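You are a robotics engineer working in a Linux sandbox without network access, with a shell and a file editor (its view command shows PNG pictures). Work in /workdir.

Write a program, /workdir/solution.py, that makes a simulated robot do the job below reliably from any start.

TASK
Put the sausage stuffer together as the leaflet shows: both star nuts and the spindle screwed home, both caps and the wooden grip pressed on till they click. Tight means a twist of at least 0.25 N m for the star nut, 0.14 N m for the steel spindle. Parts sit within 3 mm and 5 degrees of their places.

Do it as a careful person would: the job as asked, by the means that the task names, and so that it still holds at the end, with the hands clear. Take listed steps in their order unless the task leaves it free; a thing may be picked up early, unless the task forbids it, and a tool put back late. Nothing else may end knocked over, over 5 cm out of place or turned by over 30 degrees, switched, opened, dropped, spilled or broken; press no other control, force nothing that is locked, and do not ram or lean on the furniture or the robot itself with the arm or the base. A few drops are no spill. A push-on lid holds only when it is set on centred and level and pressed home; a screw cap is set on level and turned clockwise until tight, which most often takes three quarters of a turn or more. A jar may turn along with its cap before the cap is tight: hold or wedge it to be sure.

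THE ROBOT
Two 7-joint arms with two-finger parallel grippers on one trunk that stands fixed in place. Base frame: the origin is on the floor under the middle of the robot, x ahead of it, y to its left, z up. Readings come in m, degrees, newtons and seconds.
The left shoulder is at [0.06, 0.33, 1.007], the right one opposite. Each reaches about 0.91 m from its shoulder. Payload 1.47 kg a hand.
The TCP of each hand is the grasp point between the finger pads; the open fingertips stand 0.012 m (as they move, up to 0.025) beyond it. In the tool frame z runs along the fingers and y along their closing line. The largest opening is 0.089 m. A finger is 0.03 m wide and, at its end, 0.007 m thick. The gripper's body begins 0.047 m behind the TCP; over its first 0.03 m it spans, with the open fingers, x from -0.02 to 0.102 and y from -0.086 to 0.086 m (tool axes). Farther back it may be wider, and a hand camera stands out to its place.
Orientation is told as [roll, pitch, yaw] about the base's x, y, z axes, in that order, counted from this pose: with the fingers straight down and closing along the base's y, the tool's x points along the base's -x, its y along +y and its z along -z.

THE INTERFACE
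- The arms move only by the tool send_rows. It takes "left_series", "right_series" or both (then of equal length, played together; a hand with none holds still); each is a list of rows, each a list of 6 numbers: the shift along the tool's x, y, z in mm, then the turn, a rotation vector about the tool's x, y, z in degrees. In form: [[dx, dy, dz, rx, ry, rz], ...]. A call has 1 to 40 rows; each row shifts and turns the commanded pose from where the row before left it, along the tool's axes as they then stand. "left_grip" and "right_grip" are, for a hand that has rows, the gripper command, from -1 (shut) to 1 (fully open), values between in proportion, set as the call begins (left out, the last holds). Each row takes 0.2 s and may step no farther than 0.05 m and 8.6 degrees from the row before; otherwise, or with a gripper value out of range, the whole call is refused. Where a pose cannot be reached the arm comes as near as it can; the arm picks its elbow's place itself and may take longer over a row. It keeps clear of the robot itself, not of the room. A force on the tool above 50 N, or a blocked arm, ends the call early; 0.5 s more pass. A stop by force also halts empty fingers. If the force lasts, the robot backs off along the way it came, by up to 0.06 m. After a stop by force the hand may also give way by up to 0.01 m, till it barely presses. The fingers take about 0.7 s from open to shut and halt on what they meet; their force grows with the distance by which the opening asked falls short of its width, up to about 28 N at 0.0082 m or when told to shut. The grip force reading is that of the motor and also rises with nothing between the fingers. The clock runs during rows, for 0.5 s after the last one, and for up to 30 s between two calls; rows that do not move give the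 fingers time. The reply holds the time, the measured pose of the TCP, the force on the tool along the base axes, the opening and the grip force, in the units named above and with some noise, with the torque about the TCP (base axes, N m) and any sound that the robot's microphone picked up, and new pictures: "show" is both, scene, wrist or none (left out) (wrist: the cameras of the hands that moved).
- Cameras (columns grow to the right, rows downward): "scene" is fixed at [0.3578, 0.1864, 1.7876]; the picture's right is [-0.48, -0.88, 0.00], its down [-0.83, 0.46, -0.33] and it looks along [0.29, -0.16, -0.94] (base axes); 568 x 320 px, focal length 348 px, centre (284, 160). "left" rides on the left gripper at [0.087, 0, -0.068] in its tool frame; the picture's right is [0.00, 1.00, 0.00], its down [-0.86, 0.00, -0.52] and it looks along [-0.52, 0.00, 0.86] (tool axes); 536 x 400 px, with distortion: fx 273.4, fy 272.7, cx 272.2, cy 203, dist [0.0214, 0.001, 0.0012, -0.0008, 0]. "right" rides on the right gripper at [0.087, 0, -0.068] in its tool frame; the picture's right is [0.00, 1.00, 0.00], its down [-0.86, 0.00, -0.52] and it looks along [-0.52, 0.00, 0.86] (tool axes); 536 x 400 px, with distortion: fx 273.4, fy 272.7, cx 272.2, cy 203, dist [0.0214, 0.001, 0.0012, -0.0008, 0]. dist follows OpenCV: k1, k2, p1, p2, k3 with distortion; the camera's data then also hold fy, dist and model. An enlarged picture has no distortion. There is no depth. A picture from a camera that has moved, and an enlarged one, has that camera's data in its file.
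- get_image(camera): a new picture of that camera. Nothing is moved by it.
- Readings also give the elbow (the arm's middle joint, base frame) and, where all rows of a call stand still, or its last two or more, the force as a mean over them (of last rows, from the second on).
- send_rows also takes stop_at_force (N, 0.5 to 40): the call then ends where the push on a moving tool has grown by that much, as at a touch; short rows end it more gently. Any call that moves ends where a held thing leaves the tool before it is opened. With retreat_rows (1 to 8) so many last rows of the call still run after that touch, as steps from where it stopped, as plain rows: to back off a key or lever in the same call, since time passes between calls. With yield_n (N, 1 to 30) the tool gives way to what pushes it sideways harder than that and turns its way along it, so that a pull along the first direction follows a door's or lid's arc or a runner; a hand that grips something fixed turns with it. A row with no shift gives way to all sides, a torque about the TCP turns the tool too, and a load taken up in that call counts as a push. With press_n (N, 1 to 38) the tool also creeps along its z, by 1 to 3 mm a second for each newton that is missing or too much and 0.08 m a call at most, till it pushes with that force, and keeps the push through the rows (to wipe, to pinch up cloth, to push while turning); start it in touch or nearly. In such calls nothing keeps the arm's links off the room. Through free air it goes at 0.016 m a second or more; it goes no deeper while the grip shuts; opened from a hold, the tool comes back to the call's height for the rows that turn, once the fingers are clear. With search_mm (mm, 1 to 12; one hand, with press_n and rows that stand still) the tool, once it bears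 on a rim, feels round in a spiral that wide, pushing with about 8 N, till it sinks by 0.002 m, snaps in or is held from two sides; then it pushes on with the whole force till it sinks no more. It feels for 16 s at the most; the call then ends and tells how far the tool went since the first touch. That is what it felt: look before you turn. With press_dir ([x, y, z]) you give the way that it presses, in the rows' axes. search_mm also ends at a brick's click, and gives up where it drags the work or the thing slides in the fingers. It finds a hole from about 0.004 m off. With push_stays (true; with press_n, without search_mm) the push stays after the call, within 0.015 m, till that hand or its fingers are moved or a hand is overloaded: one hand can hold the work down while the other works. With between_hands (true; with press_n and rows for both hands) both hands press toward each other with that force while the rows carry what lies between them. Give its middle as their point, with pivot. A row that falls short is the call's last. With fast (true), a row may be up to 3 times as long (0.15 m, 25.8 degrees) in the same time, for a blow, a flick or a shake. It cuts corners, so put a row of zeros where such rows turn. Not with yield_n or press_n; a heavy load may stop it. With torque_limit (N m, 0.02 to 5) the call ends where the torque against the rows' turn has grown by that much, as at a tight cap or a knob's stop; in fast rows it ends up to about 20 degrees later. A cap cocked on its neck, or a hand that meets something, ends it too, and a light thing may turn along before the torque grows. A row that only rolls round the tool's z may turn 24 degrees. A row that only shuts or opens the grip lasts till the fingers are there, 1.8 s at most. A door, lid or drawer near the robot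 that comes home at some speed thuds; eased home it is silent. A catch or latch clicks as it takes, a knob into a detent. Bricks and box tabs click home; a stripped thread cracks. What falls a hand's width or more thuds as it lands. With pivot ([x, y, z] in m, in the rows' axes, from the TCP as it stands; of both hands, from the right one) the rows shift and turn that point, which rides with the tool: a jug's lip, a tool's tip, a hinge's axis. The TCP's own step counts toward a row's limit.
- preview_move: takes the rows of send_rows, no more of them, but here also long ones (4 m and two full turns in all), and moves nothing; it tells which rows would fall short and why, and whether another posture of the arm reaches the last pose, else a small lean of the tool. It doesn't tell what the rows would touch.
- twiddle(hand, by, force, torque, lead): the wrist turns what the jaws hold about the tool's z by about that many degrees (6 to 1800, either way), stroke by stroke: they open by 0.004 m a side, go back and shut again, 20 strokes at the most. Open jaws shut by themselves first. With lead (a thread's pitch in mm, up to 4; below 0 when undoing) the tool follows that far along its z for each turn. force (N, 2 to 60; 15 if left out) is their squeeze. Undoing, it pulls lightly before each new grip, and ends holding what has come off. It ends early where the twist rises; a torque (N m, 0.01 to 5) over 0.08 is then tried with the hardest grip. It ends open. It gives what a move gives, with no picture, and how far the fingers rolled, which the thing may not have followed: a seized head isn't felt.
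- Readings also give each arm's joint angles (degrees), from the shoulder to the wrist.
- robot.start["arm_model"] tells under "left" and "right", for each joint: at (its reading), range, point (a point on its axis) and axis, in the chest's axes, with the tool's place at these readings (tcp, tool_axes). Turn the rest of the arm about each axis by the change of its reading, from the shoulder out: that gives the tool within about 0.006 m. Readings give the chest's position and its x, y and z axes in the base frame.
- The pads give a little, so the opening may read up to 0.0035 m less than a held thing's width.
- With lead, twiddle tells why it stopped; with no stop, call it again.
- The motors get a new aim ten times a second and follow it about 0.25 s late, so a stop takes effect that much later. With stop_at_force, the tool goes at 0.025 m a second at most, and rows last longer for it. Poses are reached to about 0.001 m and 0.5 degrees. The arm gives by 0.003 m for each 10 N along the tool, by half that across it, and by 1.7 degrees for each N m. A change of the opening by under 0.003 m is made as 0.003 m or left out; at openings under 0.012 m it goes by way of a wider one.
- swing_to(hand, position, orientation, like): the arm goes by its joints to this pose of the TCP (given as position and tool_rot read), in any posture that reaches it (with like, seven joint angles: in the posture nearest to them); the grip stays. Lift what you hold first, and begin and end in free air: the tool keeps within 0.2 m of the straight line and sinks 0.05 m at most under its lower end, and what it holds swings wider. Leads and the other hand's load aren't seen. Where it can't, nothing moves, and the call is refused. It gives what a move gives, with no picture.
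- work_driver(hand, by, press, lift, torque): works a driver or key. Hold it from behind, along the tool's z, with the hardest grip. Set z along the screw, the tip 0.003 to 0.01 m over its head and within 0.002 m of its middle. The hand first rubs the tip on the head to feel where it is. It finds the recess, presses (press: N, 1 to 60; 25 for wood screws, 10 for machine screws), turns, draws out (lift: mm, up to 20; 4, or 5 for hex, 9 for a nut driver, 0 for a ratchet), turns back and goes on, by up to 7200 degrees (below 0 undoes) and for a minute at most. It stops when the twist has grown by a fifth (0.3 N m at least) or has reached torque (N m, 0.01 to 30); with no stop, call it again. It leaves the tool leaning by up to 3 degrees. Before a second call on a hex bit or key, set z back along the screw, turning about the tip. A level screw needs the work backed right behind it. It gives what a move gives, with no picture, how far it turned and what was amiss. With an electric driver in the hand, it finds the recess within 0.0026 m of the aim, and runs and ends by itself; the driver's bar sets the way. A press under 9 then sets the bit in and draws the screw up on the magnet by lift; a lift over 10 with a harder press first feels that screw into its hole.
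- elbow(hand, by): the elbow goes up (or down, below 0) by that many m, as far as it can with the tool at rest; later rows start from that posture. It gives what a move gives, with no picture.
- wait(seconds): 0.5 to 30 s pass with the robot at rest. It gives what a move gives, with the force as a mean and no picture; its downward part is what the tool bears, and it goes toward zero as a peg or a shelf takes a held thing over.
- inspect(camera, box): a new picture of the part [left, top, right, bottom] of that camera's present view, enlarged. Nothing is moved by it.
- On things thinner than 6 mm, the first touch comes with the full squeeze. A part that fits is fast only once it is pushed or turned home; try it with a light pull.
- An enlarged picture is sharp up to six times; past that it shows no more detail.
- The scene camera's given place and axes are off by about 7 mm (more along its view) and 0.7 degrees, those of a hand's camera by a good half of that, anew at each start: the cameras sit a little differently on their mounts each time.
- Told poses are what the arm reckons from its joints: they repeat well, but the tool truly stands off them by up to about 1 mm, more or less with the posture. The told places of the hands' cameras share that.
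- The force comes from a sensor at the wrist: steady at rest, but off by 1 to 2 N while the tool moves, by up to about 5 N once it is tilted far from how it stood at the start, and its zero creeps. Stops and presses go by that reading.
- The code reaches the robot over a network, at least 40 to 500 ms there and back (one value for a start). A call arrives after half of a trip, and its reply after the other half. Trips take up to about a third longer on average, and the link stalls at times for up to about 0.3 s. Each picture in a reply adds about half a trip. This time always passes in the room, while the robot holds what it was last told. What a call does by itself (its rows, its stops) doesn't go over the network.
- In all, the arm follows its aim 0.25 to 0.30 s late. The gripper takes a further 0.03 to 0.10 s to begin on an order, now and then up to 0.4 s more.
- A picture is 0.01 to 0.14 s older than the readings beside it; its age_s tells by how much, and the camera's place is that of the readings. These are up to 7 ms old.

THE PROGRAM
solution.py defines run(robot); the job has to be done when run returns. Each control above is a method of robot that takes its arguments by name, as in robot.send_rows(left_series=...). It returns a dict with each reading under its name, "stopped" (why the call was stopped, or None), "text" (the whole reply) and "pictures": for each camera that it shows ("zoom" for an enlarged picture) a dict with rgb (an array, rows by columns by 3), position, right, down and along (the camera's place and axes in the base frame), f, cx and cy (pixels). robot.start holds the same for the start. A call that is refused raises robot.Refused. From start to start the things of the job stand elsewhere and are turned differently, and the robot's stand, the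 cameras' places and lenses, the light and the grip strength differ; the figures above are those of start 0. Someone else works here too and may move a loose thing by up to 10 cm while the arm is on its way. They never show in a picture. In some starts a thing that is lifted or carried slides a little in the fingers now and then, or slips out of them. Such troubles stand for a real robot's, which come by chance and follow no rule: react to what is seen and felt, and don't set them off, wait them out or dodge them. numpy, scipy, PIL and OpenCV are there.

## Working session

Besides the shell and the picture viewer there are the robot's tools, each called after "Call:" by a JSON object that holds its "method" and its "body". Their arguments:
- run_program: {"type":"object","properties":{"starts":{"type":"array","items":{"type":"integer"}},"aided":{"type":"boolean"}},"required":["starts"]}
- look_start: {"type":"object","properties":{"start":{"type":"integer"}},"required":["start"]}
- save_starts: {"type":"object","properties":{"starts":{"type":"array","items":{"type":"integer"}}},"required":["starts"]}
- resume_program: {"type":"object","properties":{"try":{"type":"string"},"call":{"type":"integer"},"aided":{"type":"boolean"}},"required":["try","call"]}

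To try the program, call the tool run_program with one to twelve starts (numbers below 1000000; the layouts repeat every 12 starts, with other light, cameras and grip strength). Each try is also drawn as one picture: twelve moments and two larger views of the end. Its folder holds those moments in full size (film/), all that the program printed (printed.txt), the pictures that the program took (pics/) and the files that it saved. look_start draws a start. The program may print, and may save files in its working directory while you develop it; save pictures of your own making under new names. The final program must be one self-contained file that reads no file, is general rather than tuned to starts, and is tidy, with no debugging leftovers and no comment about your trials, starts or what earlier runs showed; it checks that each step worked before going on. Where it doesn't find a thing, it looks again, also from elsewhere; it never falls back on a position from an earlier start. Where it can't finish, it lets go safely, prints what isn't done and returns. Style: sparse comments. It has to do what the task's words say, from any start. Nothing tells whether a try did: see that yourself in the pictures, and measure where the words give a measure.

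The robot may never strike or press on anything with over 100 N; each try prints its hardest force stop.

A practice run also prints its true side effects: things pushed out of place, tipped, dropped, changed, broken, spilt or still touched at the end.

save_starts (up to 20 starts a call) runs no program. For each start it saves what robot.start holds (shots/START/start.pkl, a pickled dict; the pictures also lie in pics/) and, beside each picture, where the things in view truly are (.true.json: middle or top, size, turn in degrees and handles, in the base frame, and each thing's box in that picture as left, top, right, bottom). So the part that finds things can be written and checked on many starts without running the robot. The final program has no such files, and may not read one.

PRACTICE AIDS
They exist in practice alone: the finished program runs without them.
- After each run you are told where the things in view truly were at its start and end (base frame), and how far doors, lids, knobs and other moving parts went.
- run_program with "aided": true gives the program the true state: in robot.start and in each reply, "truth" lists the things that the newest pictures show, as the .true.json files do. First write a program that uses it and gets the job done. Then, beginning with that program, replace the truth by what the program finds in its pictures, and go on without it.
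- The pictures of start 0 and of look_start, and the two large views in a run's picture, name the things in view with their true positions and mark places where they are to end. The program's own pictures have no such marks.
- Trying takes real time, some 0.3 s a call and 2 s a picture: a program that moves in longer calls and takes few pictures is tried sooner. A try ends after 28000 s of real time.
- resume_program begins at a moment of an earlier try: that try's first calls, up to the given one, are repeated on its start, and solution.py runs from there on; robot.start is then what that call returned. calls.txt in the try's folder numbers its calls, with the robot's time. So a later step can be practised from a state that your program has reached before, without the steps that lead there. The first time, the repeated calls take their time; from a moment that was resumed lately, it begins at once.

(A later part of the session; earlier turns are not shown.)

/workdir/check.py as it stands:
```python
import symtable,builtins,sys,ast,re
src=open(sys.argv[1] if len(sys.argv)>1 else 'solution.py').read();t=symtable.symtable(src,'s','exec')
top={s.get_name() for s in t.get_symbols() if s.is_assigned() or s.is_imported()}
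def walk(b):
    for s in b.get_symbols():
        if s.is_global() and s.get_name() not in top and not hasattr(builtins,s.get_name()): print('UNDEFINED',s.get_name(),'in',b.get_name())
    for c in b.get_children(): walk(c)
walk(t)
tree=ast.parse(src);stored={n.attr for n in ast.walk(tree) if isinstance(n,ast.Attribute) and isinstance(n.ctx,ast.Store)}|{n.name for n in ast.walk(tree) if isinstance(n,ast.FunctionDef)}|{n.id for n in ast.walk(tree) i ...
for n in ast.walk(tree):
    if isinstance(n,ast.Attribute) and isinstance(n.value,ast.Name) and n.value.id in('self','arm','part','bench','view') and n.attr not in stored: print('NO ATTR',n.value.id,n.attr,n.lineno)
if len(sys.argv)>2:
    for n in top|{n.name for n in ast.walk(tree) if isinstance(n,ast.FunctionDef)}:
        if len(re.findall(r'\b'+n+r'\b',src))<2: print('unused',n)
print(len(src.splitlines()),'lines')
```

```bash
cd /workdir && ls && wc -l src/*.py && cat build.py && ls runs | tail -20
```

```text
build.py
check.py
data
ed.py
exp
lg.sh
mont.py
o1.txt
o2.txt
pics
runs
rw.sh
sh.py
shots
solution.py
src
src_027
src_028
src_029
src_031
src_032
start0
v
   119 src/a_math.py
   166 src/b_solids.py
   219 src/c_parts.py
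   182 src/d_vision.py
   281 src/e_arm.py
   260 src/f_bench.py
   205 src/g_plan.py
   492 src/h_job.py
  1924 total
"""build.py [final] [until=NAME] [resume=RUN:CALL] [trial=FILE]"""
import sys,glob,os
o=dict((a.split('=')+[1])[:2] for a in sys.argv[1:])
s=''.join(open(f).read().strip('\n')+'\n\n\n' for f in sorted(glob.glob('/workdir/src/*.py'))).rstrip()+'\n'
if 'final' not in o:
    r=o.get('resume') and glob.glob('/workdir/runs/%s*/**/ck%s.pkl'%tuple(o['resume'].split(':')),recursive=True)[0]
    s+=f"\nUNTIL={o.get('until')!r};RESUME={r!r};JOB=None;MOST={o.get('most',4)}\n"+open('/workdir/exp/dev.py').read()+(open(o['trial']).read() if 'trial' in o else '')
open('/workdir/solution.py','w').write(s);os.system(r'python3 /workdir/check.py /workdir/solution.py | grep -v "UNDEFINED trial\|UNDEFINED prepare"')
028_start154
029_start159
029_start162
029_start164
029_start165
029_start166
029_start167
030_start166
031_start168
031_start170
031_start171
031_start175
031_start176
031_start179
032_start181
032_start184
032_start185
032_start186
032_start189
032_start190
```

```bash
cd /workdir && cat src/h_job.py
```

```text
# ---------------------------------------------------------------- the job

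HIGH = 1.10
FIRM = 28
ATTEMPTS = 6
# Offsets at which to feel for a seat: along the host's x and y, and round the seat at the part's rim, in mm.
POKES = [(0, 0, 0), (0, 0, 0), (0, 1, 0), (0, -1, 0), (1.2, 0, 1.5), (-1.2, 0, -1.5), (0.6, 2, 0), (-0.6, -2, 0),
         *((*reach * level(140 * k)[:2], (0, 2, -2)[k % 3]) for k, reach in enumerate(np.linspace(1.5, 3.2, 12)))]


def find_bench(views):
    """The frame of the two blue boards, x away from the robot, or None if the views show too little of them."""
    places = raised(lattice(np.arange(-20, 220), np.arange(-220, 220)) * 0.005, BOARD_TOP)
    blue = np.any([(view.likeness("blue", places) > 0.3) & view.shows(places) for view in views], 0)
    blue = np.uint8(blue & (norm(places[:, :2]) > 0.4)).reshape(-1, 440)
    for operation, radius in ((cv2.MORPH_OPEN, 1), (cv2.MORPH_CLOSE, 5), (cv2.MORPH_OPEN, 5)):
        blue = cv2.morphologyEx(blue, operation, disc(radius))
    if blue.sum() < 500:
        return None
    corners = raised(cv2.boxPoints(cv2.minAreaRect(np.float32(places[blue.ravel() > 0, :2]))), 0)
    side, middle = max(corners[1:3] - corners[:2], key=norm), corners.mean(0)
    return frame(Z, side * np.sign(np.cross(middle, side)[2]), middle) if 0.7 < norm(side) < 1.1 else None


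class Job:
    def __init__(self, robot):
        self.robot, self.parts = robot, make_parts()
        self.arms = [Arm(robot, "right"), Arm(robot, "left")]
        self.bench = Bench(np.eye(4), self.parts)
        self.active = self.handled = None
        self.surveys = 0

    # ------------------------------------------------------------ moving about

    def use(self, arm):
        """Parks the other arm, or with None both."""
        if self.active not in (None, arm):
            self.travel(self.active, self.active.rest)
        self.active = arm

    def travel(self, arm, goal):
        """Goes to a pose over all that is in the way; if the posture has to change, by way of a swing high up."""
        planner, goal = Planner(self.bench, arm.held), arm.drawn_in(goal)
        for swung in (False, True):
            if swung:
                height = HIGH + (arm.held.shape.radius if arm.held else 0)
                arm.climb(height - arm.aim[2, 3])
                upward = arm.upward(goal, height - goal[2, 3])
                postures = arm.follow(arm.solve(goal)[1][0], upward) or arm.solve(upward[-1])[1]
                arm.swing(upward[-1], postures[-1])
            path = planner.route(arm, goal, not swung)
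            if path:
                arm.glide(*path)
                if alike(arm.tool, path[-1], 6, 3):
                    return
        raise Trouble(f"the {arm.side} arm found no way")

    def rise(self, arm):
        """Lifts the hand, with what it holds, clear of all that is under it."""
        arm.climb(max(Planner(self.bench, arm.held).headroom(arm, arm.aim), 0), length=0.01)

    # ------------------------------------------------------------ looking

    def begin(self):
        """Parks the arms, finds the boards and keeps the arms that reach them."""
        for arm in self.arms:
            arm.climb(HIGH - arm.aim[2, 3])
        for arm in sorted(self.arms, key=lambda arm: -arm.tool[1, 3] * arm.shoulder[1]):
            self.travel(arm, arm.rest)
        picture = self.robot.get_image(camera="scene")["pictures"]["scene"]
        views = [View(picture, camera_of(picture))]
        for arm, bearing in product(self.arms, (-25, 10, 45)):
            if find_bench(views) is None:
                self.use(arm)
                spot = arm.shoulder * [1, 1, 0] + 0.58 * level(bearing * np.sign(arm.shoulder[1])) + TABLE * Z
                self.travel(arm, self.vantage(arm, spot, 0))
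                views.append(arm.view_of(*arm.panorama()))
        origin = find_bench(views)
        if origin is None:
            raise Trouble("the boards were not found")
        self.bench = Bench(origin, self.parts)
        distances = [norm((arm.shoulder - origin[:3, 3])[:2]) for arm in self.arms]
        self.arms = [arm for arm, distance in zip(self.arms, distances) if distance <= max(0.8, min(distances))]

    def vantage(self, arm, spot, roll, height=0.43):
        """A tool pose from which the hand's camera looks down on the spot."""
        ways = lattice(np.arange(0, 360, 20), [1, 10, 20, 30, 40], [0, 180])
        looks = level(ways[:, 0]) * np.tan(np.radians(ways[:, 1:2])) - Z
        poses = [frame(look, level(heading(self.bench.origin[:3, 0]) + roll + flip), spot - height * look) @ inv(MOUNT)
                 for look, flip in zip(looks, ways[:, 2])]
        return poses[np.argmin(arm.solve(np.array(poses))[0] + (ways[:, 1] / 20) ** 2)]

    def panoramas(self):
        """Views of the whole bench, from other vantages each time."""
        self.surveys += 1
        sign, views = (-1) ** self.surveys, []
        width = 0.4 + 0.05 * ((self.surveys - 1) // 2 % 3)
        stations = zip([0.02, -0.04, 0.09, -0.04, 0.09, 0.0][::sign], np.linspace(-width, width, 6), [20, -20, 0, 20, 0, -20])
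        for arm, share in zip(self.arms, np.array_split(list(stations), len(self.arms))):
            self.use(arm)
            shots = []
            for x, y, roll in share:
                self.travel(arm, self.vantage(arm, apply(self.bench.origin, np.array([x, y, TABLE])), roll * sign))
                arm.jaws(OPEN)
                shots.append(arm.panorama())
            arm.calibrate([picture for picture, _ in shots])
            views += [arm.view_of(*shot) for shot in shots]
            arm.gains = np.median([view.gains for view in views[-len(shots):]], 0)
        return views

    def survey(self):
        if not self.bench.boards:
            self.begin()
        for _ in range(2):
            self.bench.update(self.panoramas())
            if all(part.place is not None for part in self.parts) and all(arm.calibrated for arm in self.arms):
                break

    def approach(self, arm, part, goal, afresh=False):
        """Brings the hand, or what it holds, to hover at a pose in a part's frame, and measures the part from two sides."""
        views, cloud = [], part.shape.cloud
        aside = norm((cloud - goal[:3, 3]) @ part.pose[:2, :3].T)
        for points in (cloud, cloud if afresh else cloud[aside < aside.min() + 0.06]):
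            T = part.pose @ goal @ inv(arm.hold)
            if not views:
                focus = part.top_under((part.pose @ goal)[:3, 3])
                T = Planner(self.bench, arm.held).beside(arm, lifted(T, 0.04), 0.09 if afresh else 0.045, focus)
            self.travel(arm, arm.backed(T, apply(part.pose, points)))
            if arm.held:
                self.measure_hold(arm)
            views.append(arm.look(apply(part.pose, points)))
            self.measure(part, views, afresh)
        if not afresh and norm((arm.aim @ arm.hold - part.pose @ goal)[:2, 3]) > 0.015:
            self.travel(arm, part.pose @ goal @ inv(arm.hold))

    def examine(self, part):
        """Takes a close look at a loose part."""
        spot = apply(part.pose, part.shape.middle)
        arm = min(self.arms, key=lambda arm: norm(spot - arm.shoulder) - 0.05 * (arm is self.active))
        self.use(arm)
        self.approach(arm, part, inv(part.pose) @ self.vantage(arm, spot, 0, 0.19 + part.shape.radius / 2), afresh=True)

    def measure(self, part, views, afresh=False):
        """Corrects the pose of a part, and of what it is fitted to; afresh, it also tries the other ways it could lie."""
        bench, root, held = self.bench, part.root, self.active.held
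        others = bench.others(part, held)
        clear = [view for view in views if view.covers([(part.shape, part.pose)], bench.others(held))]
        if len(views) == 1 and (afresh or not clear):
            return
        whole, motion = bench.registered(root, views, bench.others(root, held))
        if afresh:
            support, T = max(bench.rated(part, motion @ part.pose, views, others, 0.7 * FOUND),
                             bench.seek(part, views, 0.7 * FOUND), key=first)
        else:
            firmness = leeway([0.7, 0.7, 0.05], [0.05, 0.05, 3]) if part.parent else leeway([3, 3, 0.05], [0.05, 0.05, 5])
            support, T = bench.fitted(part, motion @ part.pose, views, firmness, others)
        each = [bench.fitted(part, T, [view], leeway([0.5] * 3, [0.05] * 3), others, reaches=(1.2, 0.7))[0]
                for view in clear if support]
        if support <= (0 if afresh else SEEN) or (each and each[-1] < each[0] / 2):
            if len(views) == 1 and support > SEEN / 2:
                return
            if not (held and part.parent and whole > 2 * SEEN):
                raise Trouble(f"the {part.name} is not where it was", part)
            T = motion @ part.pose
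        root.place = motion @ root.place
        part.place = inv(part.parent.pose) @ T if part.parent else T

    def measure_hold(self, arm):
        """Corrects where the part sits between the fingers. The larger a change, the clearer it has to show."""
        part, T, span = arm.held, arm.tool @ arm.hold, np.arange(-30, 30.1, 1.5) * MM
        views, screens = [arm.look(apply(T, part.shape.cloud), 0.02)], self.bench.others(part)
        views[0].screens.pop()
        offsets = lattice(span, [0], span) @ arm.tool[:3, :3].T
        offsets = offsets[(offsets[:, 2] < 0.013) & (norm(offsets[:, :2]) < 0.013)]
        turned = [arm.tool @ turn(Y, swing) @ arm.hold for swing in range(-36, 37, 4)]
        turned += [T @ turn(Z, roll) for roll in range(-20, 21, 5) if roll and part.folds]
        _, motion, slid = max(((*scan(self.bench.group(part, S), offsets, views, screens), S) for S in turned), key=first)
        fits = [refine(self.bench.group(part, start), views, leeway(*slack, arm.tool), screens, reaches, sway=0.0005)
                for start, reaches, *slack in ((T, REACHES[-2:], [0.1, 0.3, 0.1], [0.3, 0.3, 0.3]),
                                               (T, REACHES, [0.6, 0.3, 0.6], [0.7, 3, 1.5]),
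                                               (motion @ slid, REACHES, [4, 0.3, 4], [1.5, 3, 1.5]))]
        supports = np.array([support for support, _ in fits])
        if supports.max() < 1.3 * SEEN:
            raise Trouble(f"the {part.name} is not in the fingers as it was")
        arm.hold = inv(arm.tool) @ fits[np.argmax(supports - [0, 0.04, 0.08])][1]

    def check(self, arm, part):
        """Makes sure by sight that a fitted part is down on its seat, and notes how it is turned there."""
        home, views = part.host.pose @ part.seat, []
        points = apply(home, part.shape.cloud)
        for aside in (0, 0.04, -0.08):
            self.travel(arm, arm.backed(lifted(arm.aim, abs(aside) / 2) @ shift(Y * aside), points))
            views.append(arm.look(points))
            if aside:
                support, T = self.bench.seated(part, views)
                if support > 1.3 * SEEN and T[2, 3] - home[2, 3] < 3.5 * MM:
                    return part.lodge(T, 0)
        raise Trouble(f"the {part.name} is not down on its seat")

    # ------------------------------------------------------------ handling

    def hover(self, part, move):
        """Brings the hand just above a tool pose on a part."""
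        arm, grasps = move.arm, move.grasps
        if arm is None:
            raise Trouble(f"no hand reaches the {part.name}")
        self.use(arm)
        arm.jaws(grasps.opening * MM)
        clear = Planner(self.bench).clearing(apply(part.pose @ move.grasp, hand_points(grasps.width, grasps.opening)))
        self.approach(arm, part, inv(part.pose) @ lifted(part.pose @ move.grasp, clear))
        arm.glide(lifted(part.pose @ move.grasp, clear))

    def straddle(self, part, move):
        self.hover(part, move)
        self.handled = part
        move.arm.glide(part.pose @ move.grasp, length=3 * MM, stop_at_force=8)
        move.arm.room = move.grasps.opening * MM

    def grip(self, part, move):
        move.arm.jaws(0)
        if not -4.5 < move.arm.width / MM - move.grasps.width < 2:
            move.arm.settle()
        if not -4.5 < move.arm.width / MM - move.grasps.width < 2:
            raise Trouble(f"the {part.name} was not gripped", part)

    def pick(self, part, move):
        arm = move.arm
        self.straddle(part, move)
        self.grip(part, move)
        arm.settle()
        arm.take(part, inv(move.hold))
        arm.glide(lifted(arm.aim, 0.025), length=5 * MM, stop_at_force=14)
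        self.measure_hold(arm)
        if not alike(inv(arm.hold), move.hold, 8, 15):
            raise Trouble(f"the {part.name} slid in the fingers")

    def release(self, arm):
        arm.take(None)
        arm.jaws(arm.room)
        arm.room = None
        self.rise(arm)

    def set_down(self, arm, T):
        self.travel(arm, lifted(T, 0.03) @ inv(arm.hold))
        with suppress(Trouble):
            self.measure_hold(arm)
        if arm.held:
            arm.move(*(lifted(T, height * MM) @ inv(arm.hold) for height in (25, -8)), length=1.5 * MM, stop_at_force=3)
            arm.held.place = T
        self.release(arm)

    def let_go(self):
        """After a mishap: sets down what is in the hand and lifts the hand clear."""
        arm = self.active
        if arm and arm.held:
            self.rise(arm)
            self.set_down(arm, Planner(self.bench, arm.held).parking(arm))
        elif arm and arm.room:
            self.release(arm)
        elif arm:
            self.rise(arm)

    def carry(self, part, relay):
        self.pick(part, relay.move)
        self.set_down(relay.move.arm, relay.stop)
        self.examine(part)

    def make_steady(self, part):
        """Moves a part that is to be pressed on to a level place, unless it stands on its whole foot."""
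        self.examine(part)
        if not self.bench.steady(part):
            self.carry(part, Planner(self.bench, part).relay(self.arms, part, lambda source: 0.0))

    def plan(self, part):
        """Chooses a free seat for a part and the move there. The part may first be set down elsewhere or turned over."""
        taken = [other.place[:3, 3] for other in self.parts if other.name == part.name and other.parent]
        seats = np.array([seat for seat in part.seats if all(norm(seat[:3, 3] - spot) > 0.02 for spot in taken)])
        extra, planner = part.bias * (np.arange(len(seats)) > 0), Planner(self.bench, part)

        def direct(source):
            return planner.choose(self.arms, part, source, part.host.pose @ seats, part.entry, extra, part.first_turn)

        def averted(source):
            return source[:3, 2] @ unit((source[:3, 3] - np.mean([arm.shoulder for arm in self.arms], 0)) * [1, 1, 0])

        def onward(source):
            return min(direct(source).cost, 20 + angle(source[:3, 2], Z) / 6 + 3 * max(averted(source), 0))

        for relays_left in (3, 2, 1, 0):
            if part.shape is TUBE and averted(part.pose) > 0.2:
                part.place = part.pose @ turn(X, 180, TUBE.middle)
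            move = direct(part.pose)
            relay = planner.relay(self.arms, part, onward) if relays_left and move.cost > EASY else Relay()
            if relay.cost + 2 >= move.cost:
                part.seat = seats[move.index or 0]
                return move
            self.carry(part, relay)

    # ------------------------------------------------------------ fitting

    def offer(self, move, part):
        """Brings the held part just above the mouth of its seat, as the hand's camera sees both."""
        arm, host = move.arm, part.host
        self.approach(arm, host, lifted(part.seat, part.entry + 0.015))
        goal, hand = host.pose @ part.seat @ inv(arm.hold), hand_points(move.grasps.width, move.grasps.opening)
        if not alike(inv(arm.hold), move.hold, 4, 7) and np.isinf(Planner(self.bench, part).cost(arm, goal, hand)):
            raise Trouble(f"the {part.name} has slid too far in the fingers")
        arm.move(*(lifted(goal, part.entry + above * MM) for above in (12, 5)), length=5 * MM, stop_at_force=8)

    def lower(self, arm, T, short):
        """Sinks the held part till it is at most `short` above a pose, poking about where it last made headway."""
        part, count, lowest = arm.held, 0, arm.held.entry
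        while count < len(POKES):
            if count in (2, 8):
                self.measure_hold(arm)
            x, y, spin = POKES[count]
            tried = nudged(T, np.r_[part.host.pose[:3, :3] @ mm(x, y, 0), T[:3, 2] * spin * MM / part.shape.radius], T[:3, 3])
            if x or y:
                arm.glide(at_height(tried @ inv(arm.hold), arm.tool[2, 3] + 3 * MM))
            arm.move(lifted(tried, short - 6 * MM) @ inv(arm.hold), length=2 * MM, stop_at_force=4, yield_n=2)
            count, miss = count + 1, (arm.tool @ arm.hold - tried)[:3, 3]
            if miss[2] < short:
                return
            if miss[2] < lowest - 2.5 * MM:
                count, lowest, T = 0, miss[2], shift(miss * [1, 1, 0]) @ tried
                arm.glide(at_height(T @ inv(arm.hold), arm.tool[2, 3]))
        if lowest > part.entry / 4:
            raise Trouble(f"the {part.name} did not go in")

    def press(self, arm, tare):
        """Pushes down, harder and harder and giving way to the sides, till a click is heard. Gives the last push."""
        start, deepest = arm.aim, arm.tool[2, 3] - 8 * MM
        for _ in range(25):
            push = arm.force - tare
            if arm.clicked or push[2] > FIRM or arm.tool[2, 3] < deepest:
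                break
            arm.run([shift(mm(*0.4 * push[:2], -2)) @ arm.aim])
        arm.glide(at_height(start, arm.tool[2, 3]), length=5 * MM)
        return push[2]

    def holds_fast(self, arm):
        """Tries the gripped part with a light pull."""
        start, was = arm.aim, arm.tool[2, 3]
        arm.glide(at_height(start, was + 3.5 * MM))
        fast = arm.tool[2, 3] - was < 1.5 * MM
        arm.glide(at_height(start, was))
        return fast

    def start_thread(self, arm, part, T):
        """Gives the held part its first turn, so that it stays on its thread."""
        for _ in range(3):
            start = lifted(arm.aim, -1.5 * MM)
            arm.run([turn(Z, -spin, T[:3, 3]) @ start for spin in range(0, part.first_turn + 1, 6)], torque_limit=0.3)
            if self.holds_fast(arm):
                return
            arm.glide(*(turn(Z, -spin, T[:3, 3]) @ lifted(start, 6 * MM) for spin in range(part.first_turn, -1, -6)))
            self.lower(arm, T, part.thread.length + MM)
        raise Trouble(f"the thread of the {part.name} did not take")

    def insert(self, arm, part):
        T, tare = part.host.pose @ part.seat, arm.force
        arm.clicked = False
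        self.lower(arm, T, part.proud + 2.5 * MM)
        if part.first_turn:
            self.start_thread(arm, part, T)
        if part.clicks:
            self.press(arm, tare)
        part.fast = part.clicks and arm.clicked
        part.lodge(T @ turn(Z, -part.first_turn), 0 if part.fast else part.proud)
        self.release(arm)

    def push_home(self, part):
        """Presses on the top of a part with the shut fingertips. One that bears the full push is home already."""
        move = Planner(self.bench, part).touch(self.arms, part)
        self.hover(part, move)
        arm, tare = move.arm, move.arm.force
        arm.clicked = False
        arm.move(lifted(part.pose @ move.grasp, -2 * MM), length=2 * MM, stop_at_force=4)
        part.fast = self.press(arm, tare) > FIRM or arm.clicked
        self.rise(arm)
        if not part.fast:
            raise Trouble(f"the {part.name} did not click")

    def tighten(self, arm, path, axis, torque):
        """Turns on step by step till the twist, read at rest, reaches the torque twice."""
        reached = 0
        for T in path:
            arm.glide(T)
            reached += arm.twist(axis) > torque
            if reached == 2:
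                break
        return reached == 2

    def screw(self, part):
        """Turns a part that sits on its thread clockwise, stroke by stroke, till it is down and tight."""
        _, pitch, torque = part.thread
        short = part.place[2, 3] - part.seats[0][2, 3]
        planner = Planner(self.bench, part)
        moves = {stroke: planner.choose(self.arms, part, part.pose, lifted(part.pose, -short)[None], short, stroke=stroke)
                 for stroke in (30, 60, 120, 180, 240)}
        stroke, move = min(moves.items(), key=lambda item: item[1].cost + 240 / item[0])
        self.straddle(part, move)
        arm, axis = move.arm, part.pose[:3, 3]
        start, stops = lifted(arm.aim, -short), 0
        while stroke > 30 and not arm.follow(arm.q, [turn(Z, -spin, axis) @ arm.aim for spin in range(0, stroke + 1, 5)]):
            stroke -= 15
        for _ in range(int((1.3 * short + 2 * MM) / pitch * 360 / stroke) + 6):
            tare, free = arm.twist(axis), arm.force
            self.grip(part, move)
            push = arm.force - free
            spins = np.linspace(0, stroke, stroke // (4 if stops or short < 1.5 * MM else 8) + 2)
            drops = np.minimum(pitch * spins / 360, short) + MM
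            path = [turn(Z, -spin, axis) @ lifted(start, short - drop) for spin, drop in zip(spins, drops)]
            if stops % 2:
                part.fast = self.tighten(arm, path[1:12], axis, tare + torque * max(1.6 - 0.1 * stops, 1.1))
                stops += 1
            elif arm.run(path, torque_limit=torque + 0.03):
                stops += 1
            else:
                drift = (push + arm.force - free) * mm(0.1, 0.1, 0)
                axis, start, stops = axis + drift, shift(drift) @ start, 0
            spin = (heading(start[:3, 1]) - heading(arm.tool[:3, 1]) + 20) % 360 - 20
            short = 0.0 if part.fast else max(short - pitch * spin / 360, 0)
            part.place = at_height(part.place, part.seats[0][2, 3] + short) @ turn(Z, -spin)
            if part.fast:
                return self.release(arm)
            arm.jaws(arm.room)
            back = np.linspace(spin, 0, int(abs(spin) / 16) + 2)
            arm.glide(*(turn(Z, -spin, axis) @ lifted(start, short) for spin in back), degrees=20, fast=True)
        raise Trouble(f"the {part.name} did not come tight")

    def fit(self, part):
        for needed in (part, part.host.root):
            if needed.place is None:
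                raise Trouble(f"the {needed.name} was not found")
        if not part.parent:
            if part.host.grasps and not part.host.parent:
                self.make_steady(part.host)
            self.examine(part)
            part.lodge_if_seated()
        if not part.parent:
            move = self.plan(part)
            self.pick(part, move)
            self.offer(move, part)
            self.insert(move.arm, part)
        if part.thread and not part.fast:
            self.screw(part)
        if part.clicks and not part.fast:
            self.push_home(part)
        self.check(self.active, part)

    def undone(self, part, missed):
        """What has to be fitted again after work on this part: a cap heard to pop off, or a part gone from its seat."""
        previous, popped = self.parts[self.parts.index(part) - 1], any(arm.popped for arm in self.arms)
        for arm in self.arms:
            arm.popped = False
        if popped and previous.clicks:
            previous.fast, missed = False, previous
        elif not (missed and missed.parent and part.mishaps > 1):
            return []
        missed.dislodge()
        return [missed]

    def assemble(self):
        """Fits the parts in order, looking over the bench anew after each mishap. Gives those that are left."""
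        left, went_well = self.parts[1:], False
        while left and left[0].mishaps < ATTEMPTS:
            part, missed = left[0], None
            try:
                if not went_well:
                    self.let_go()
                    self.survey()
                self.fit(part)
                left, went_well = left[1:], True
            except (Trouble, self.robot.Refused) as trouble:
                print(f"Looking again: {trouble}")
                part.mishaps, went_well, missed = part.mishaps + 1, False, getattr(trouble, "part", None)
                self.bench.doubt(missed)
                part.dislodge()
                if self.handled:
                    self.handled.upset = True
                    self.bench.snags.append(self.active.tool)
            left = self.undone(part, missed) + left
        for step in (self.let_go, lambda: self.use(None)):
            with suppress(Trouble, self.robot.Refused):
                step()
        return left


def run(robot):
    left = Job(robot).assemble()
    print("Not fitted: " + ", ".join(part.name for part in left) if left else "The stuffer is put together.")
```

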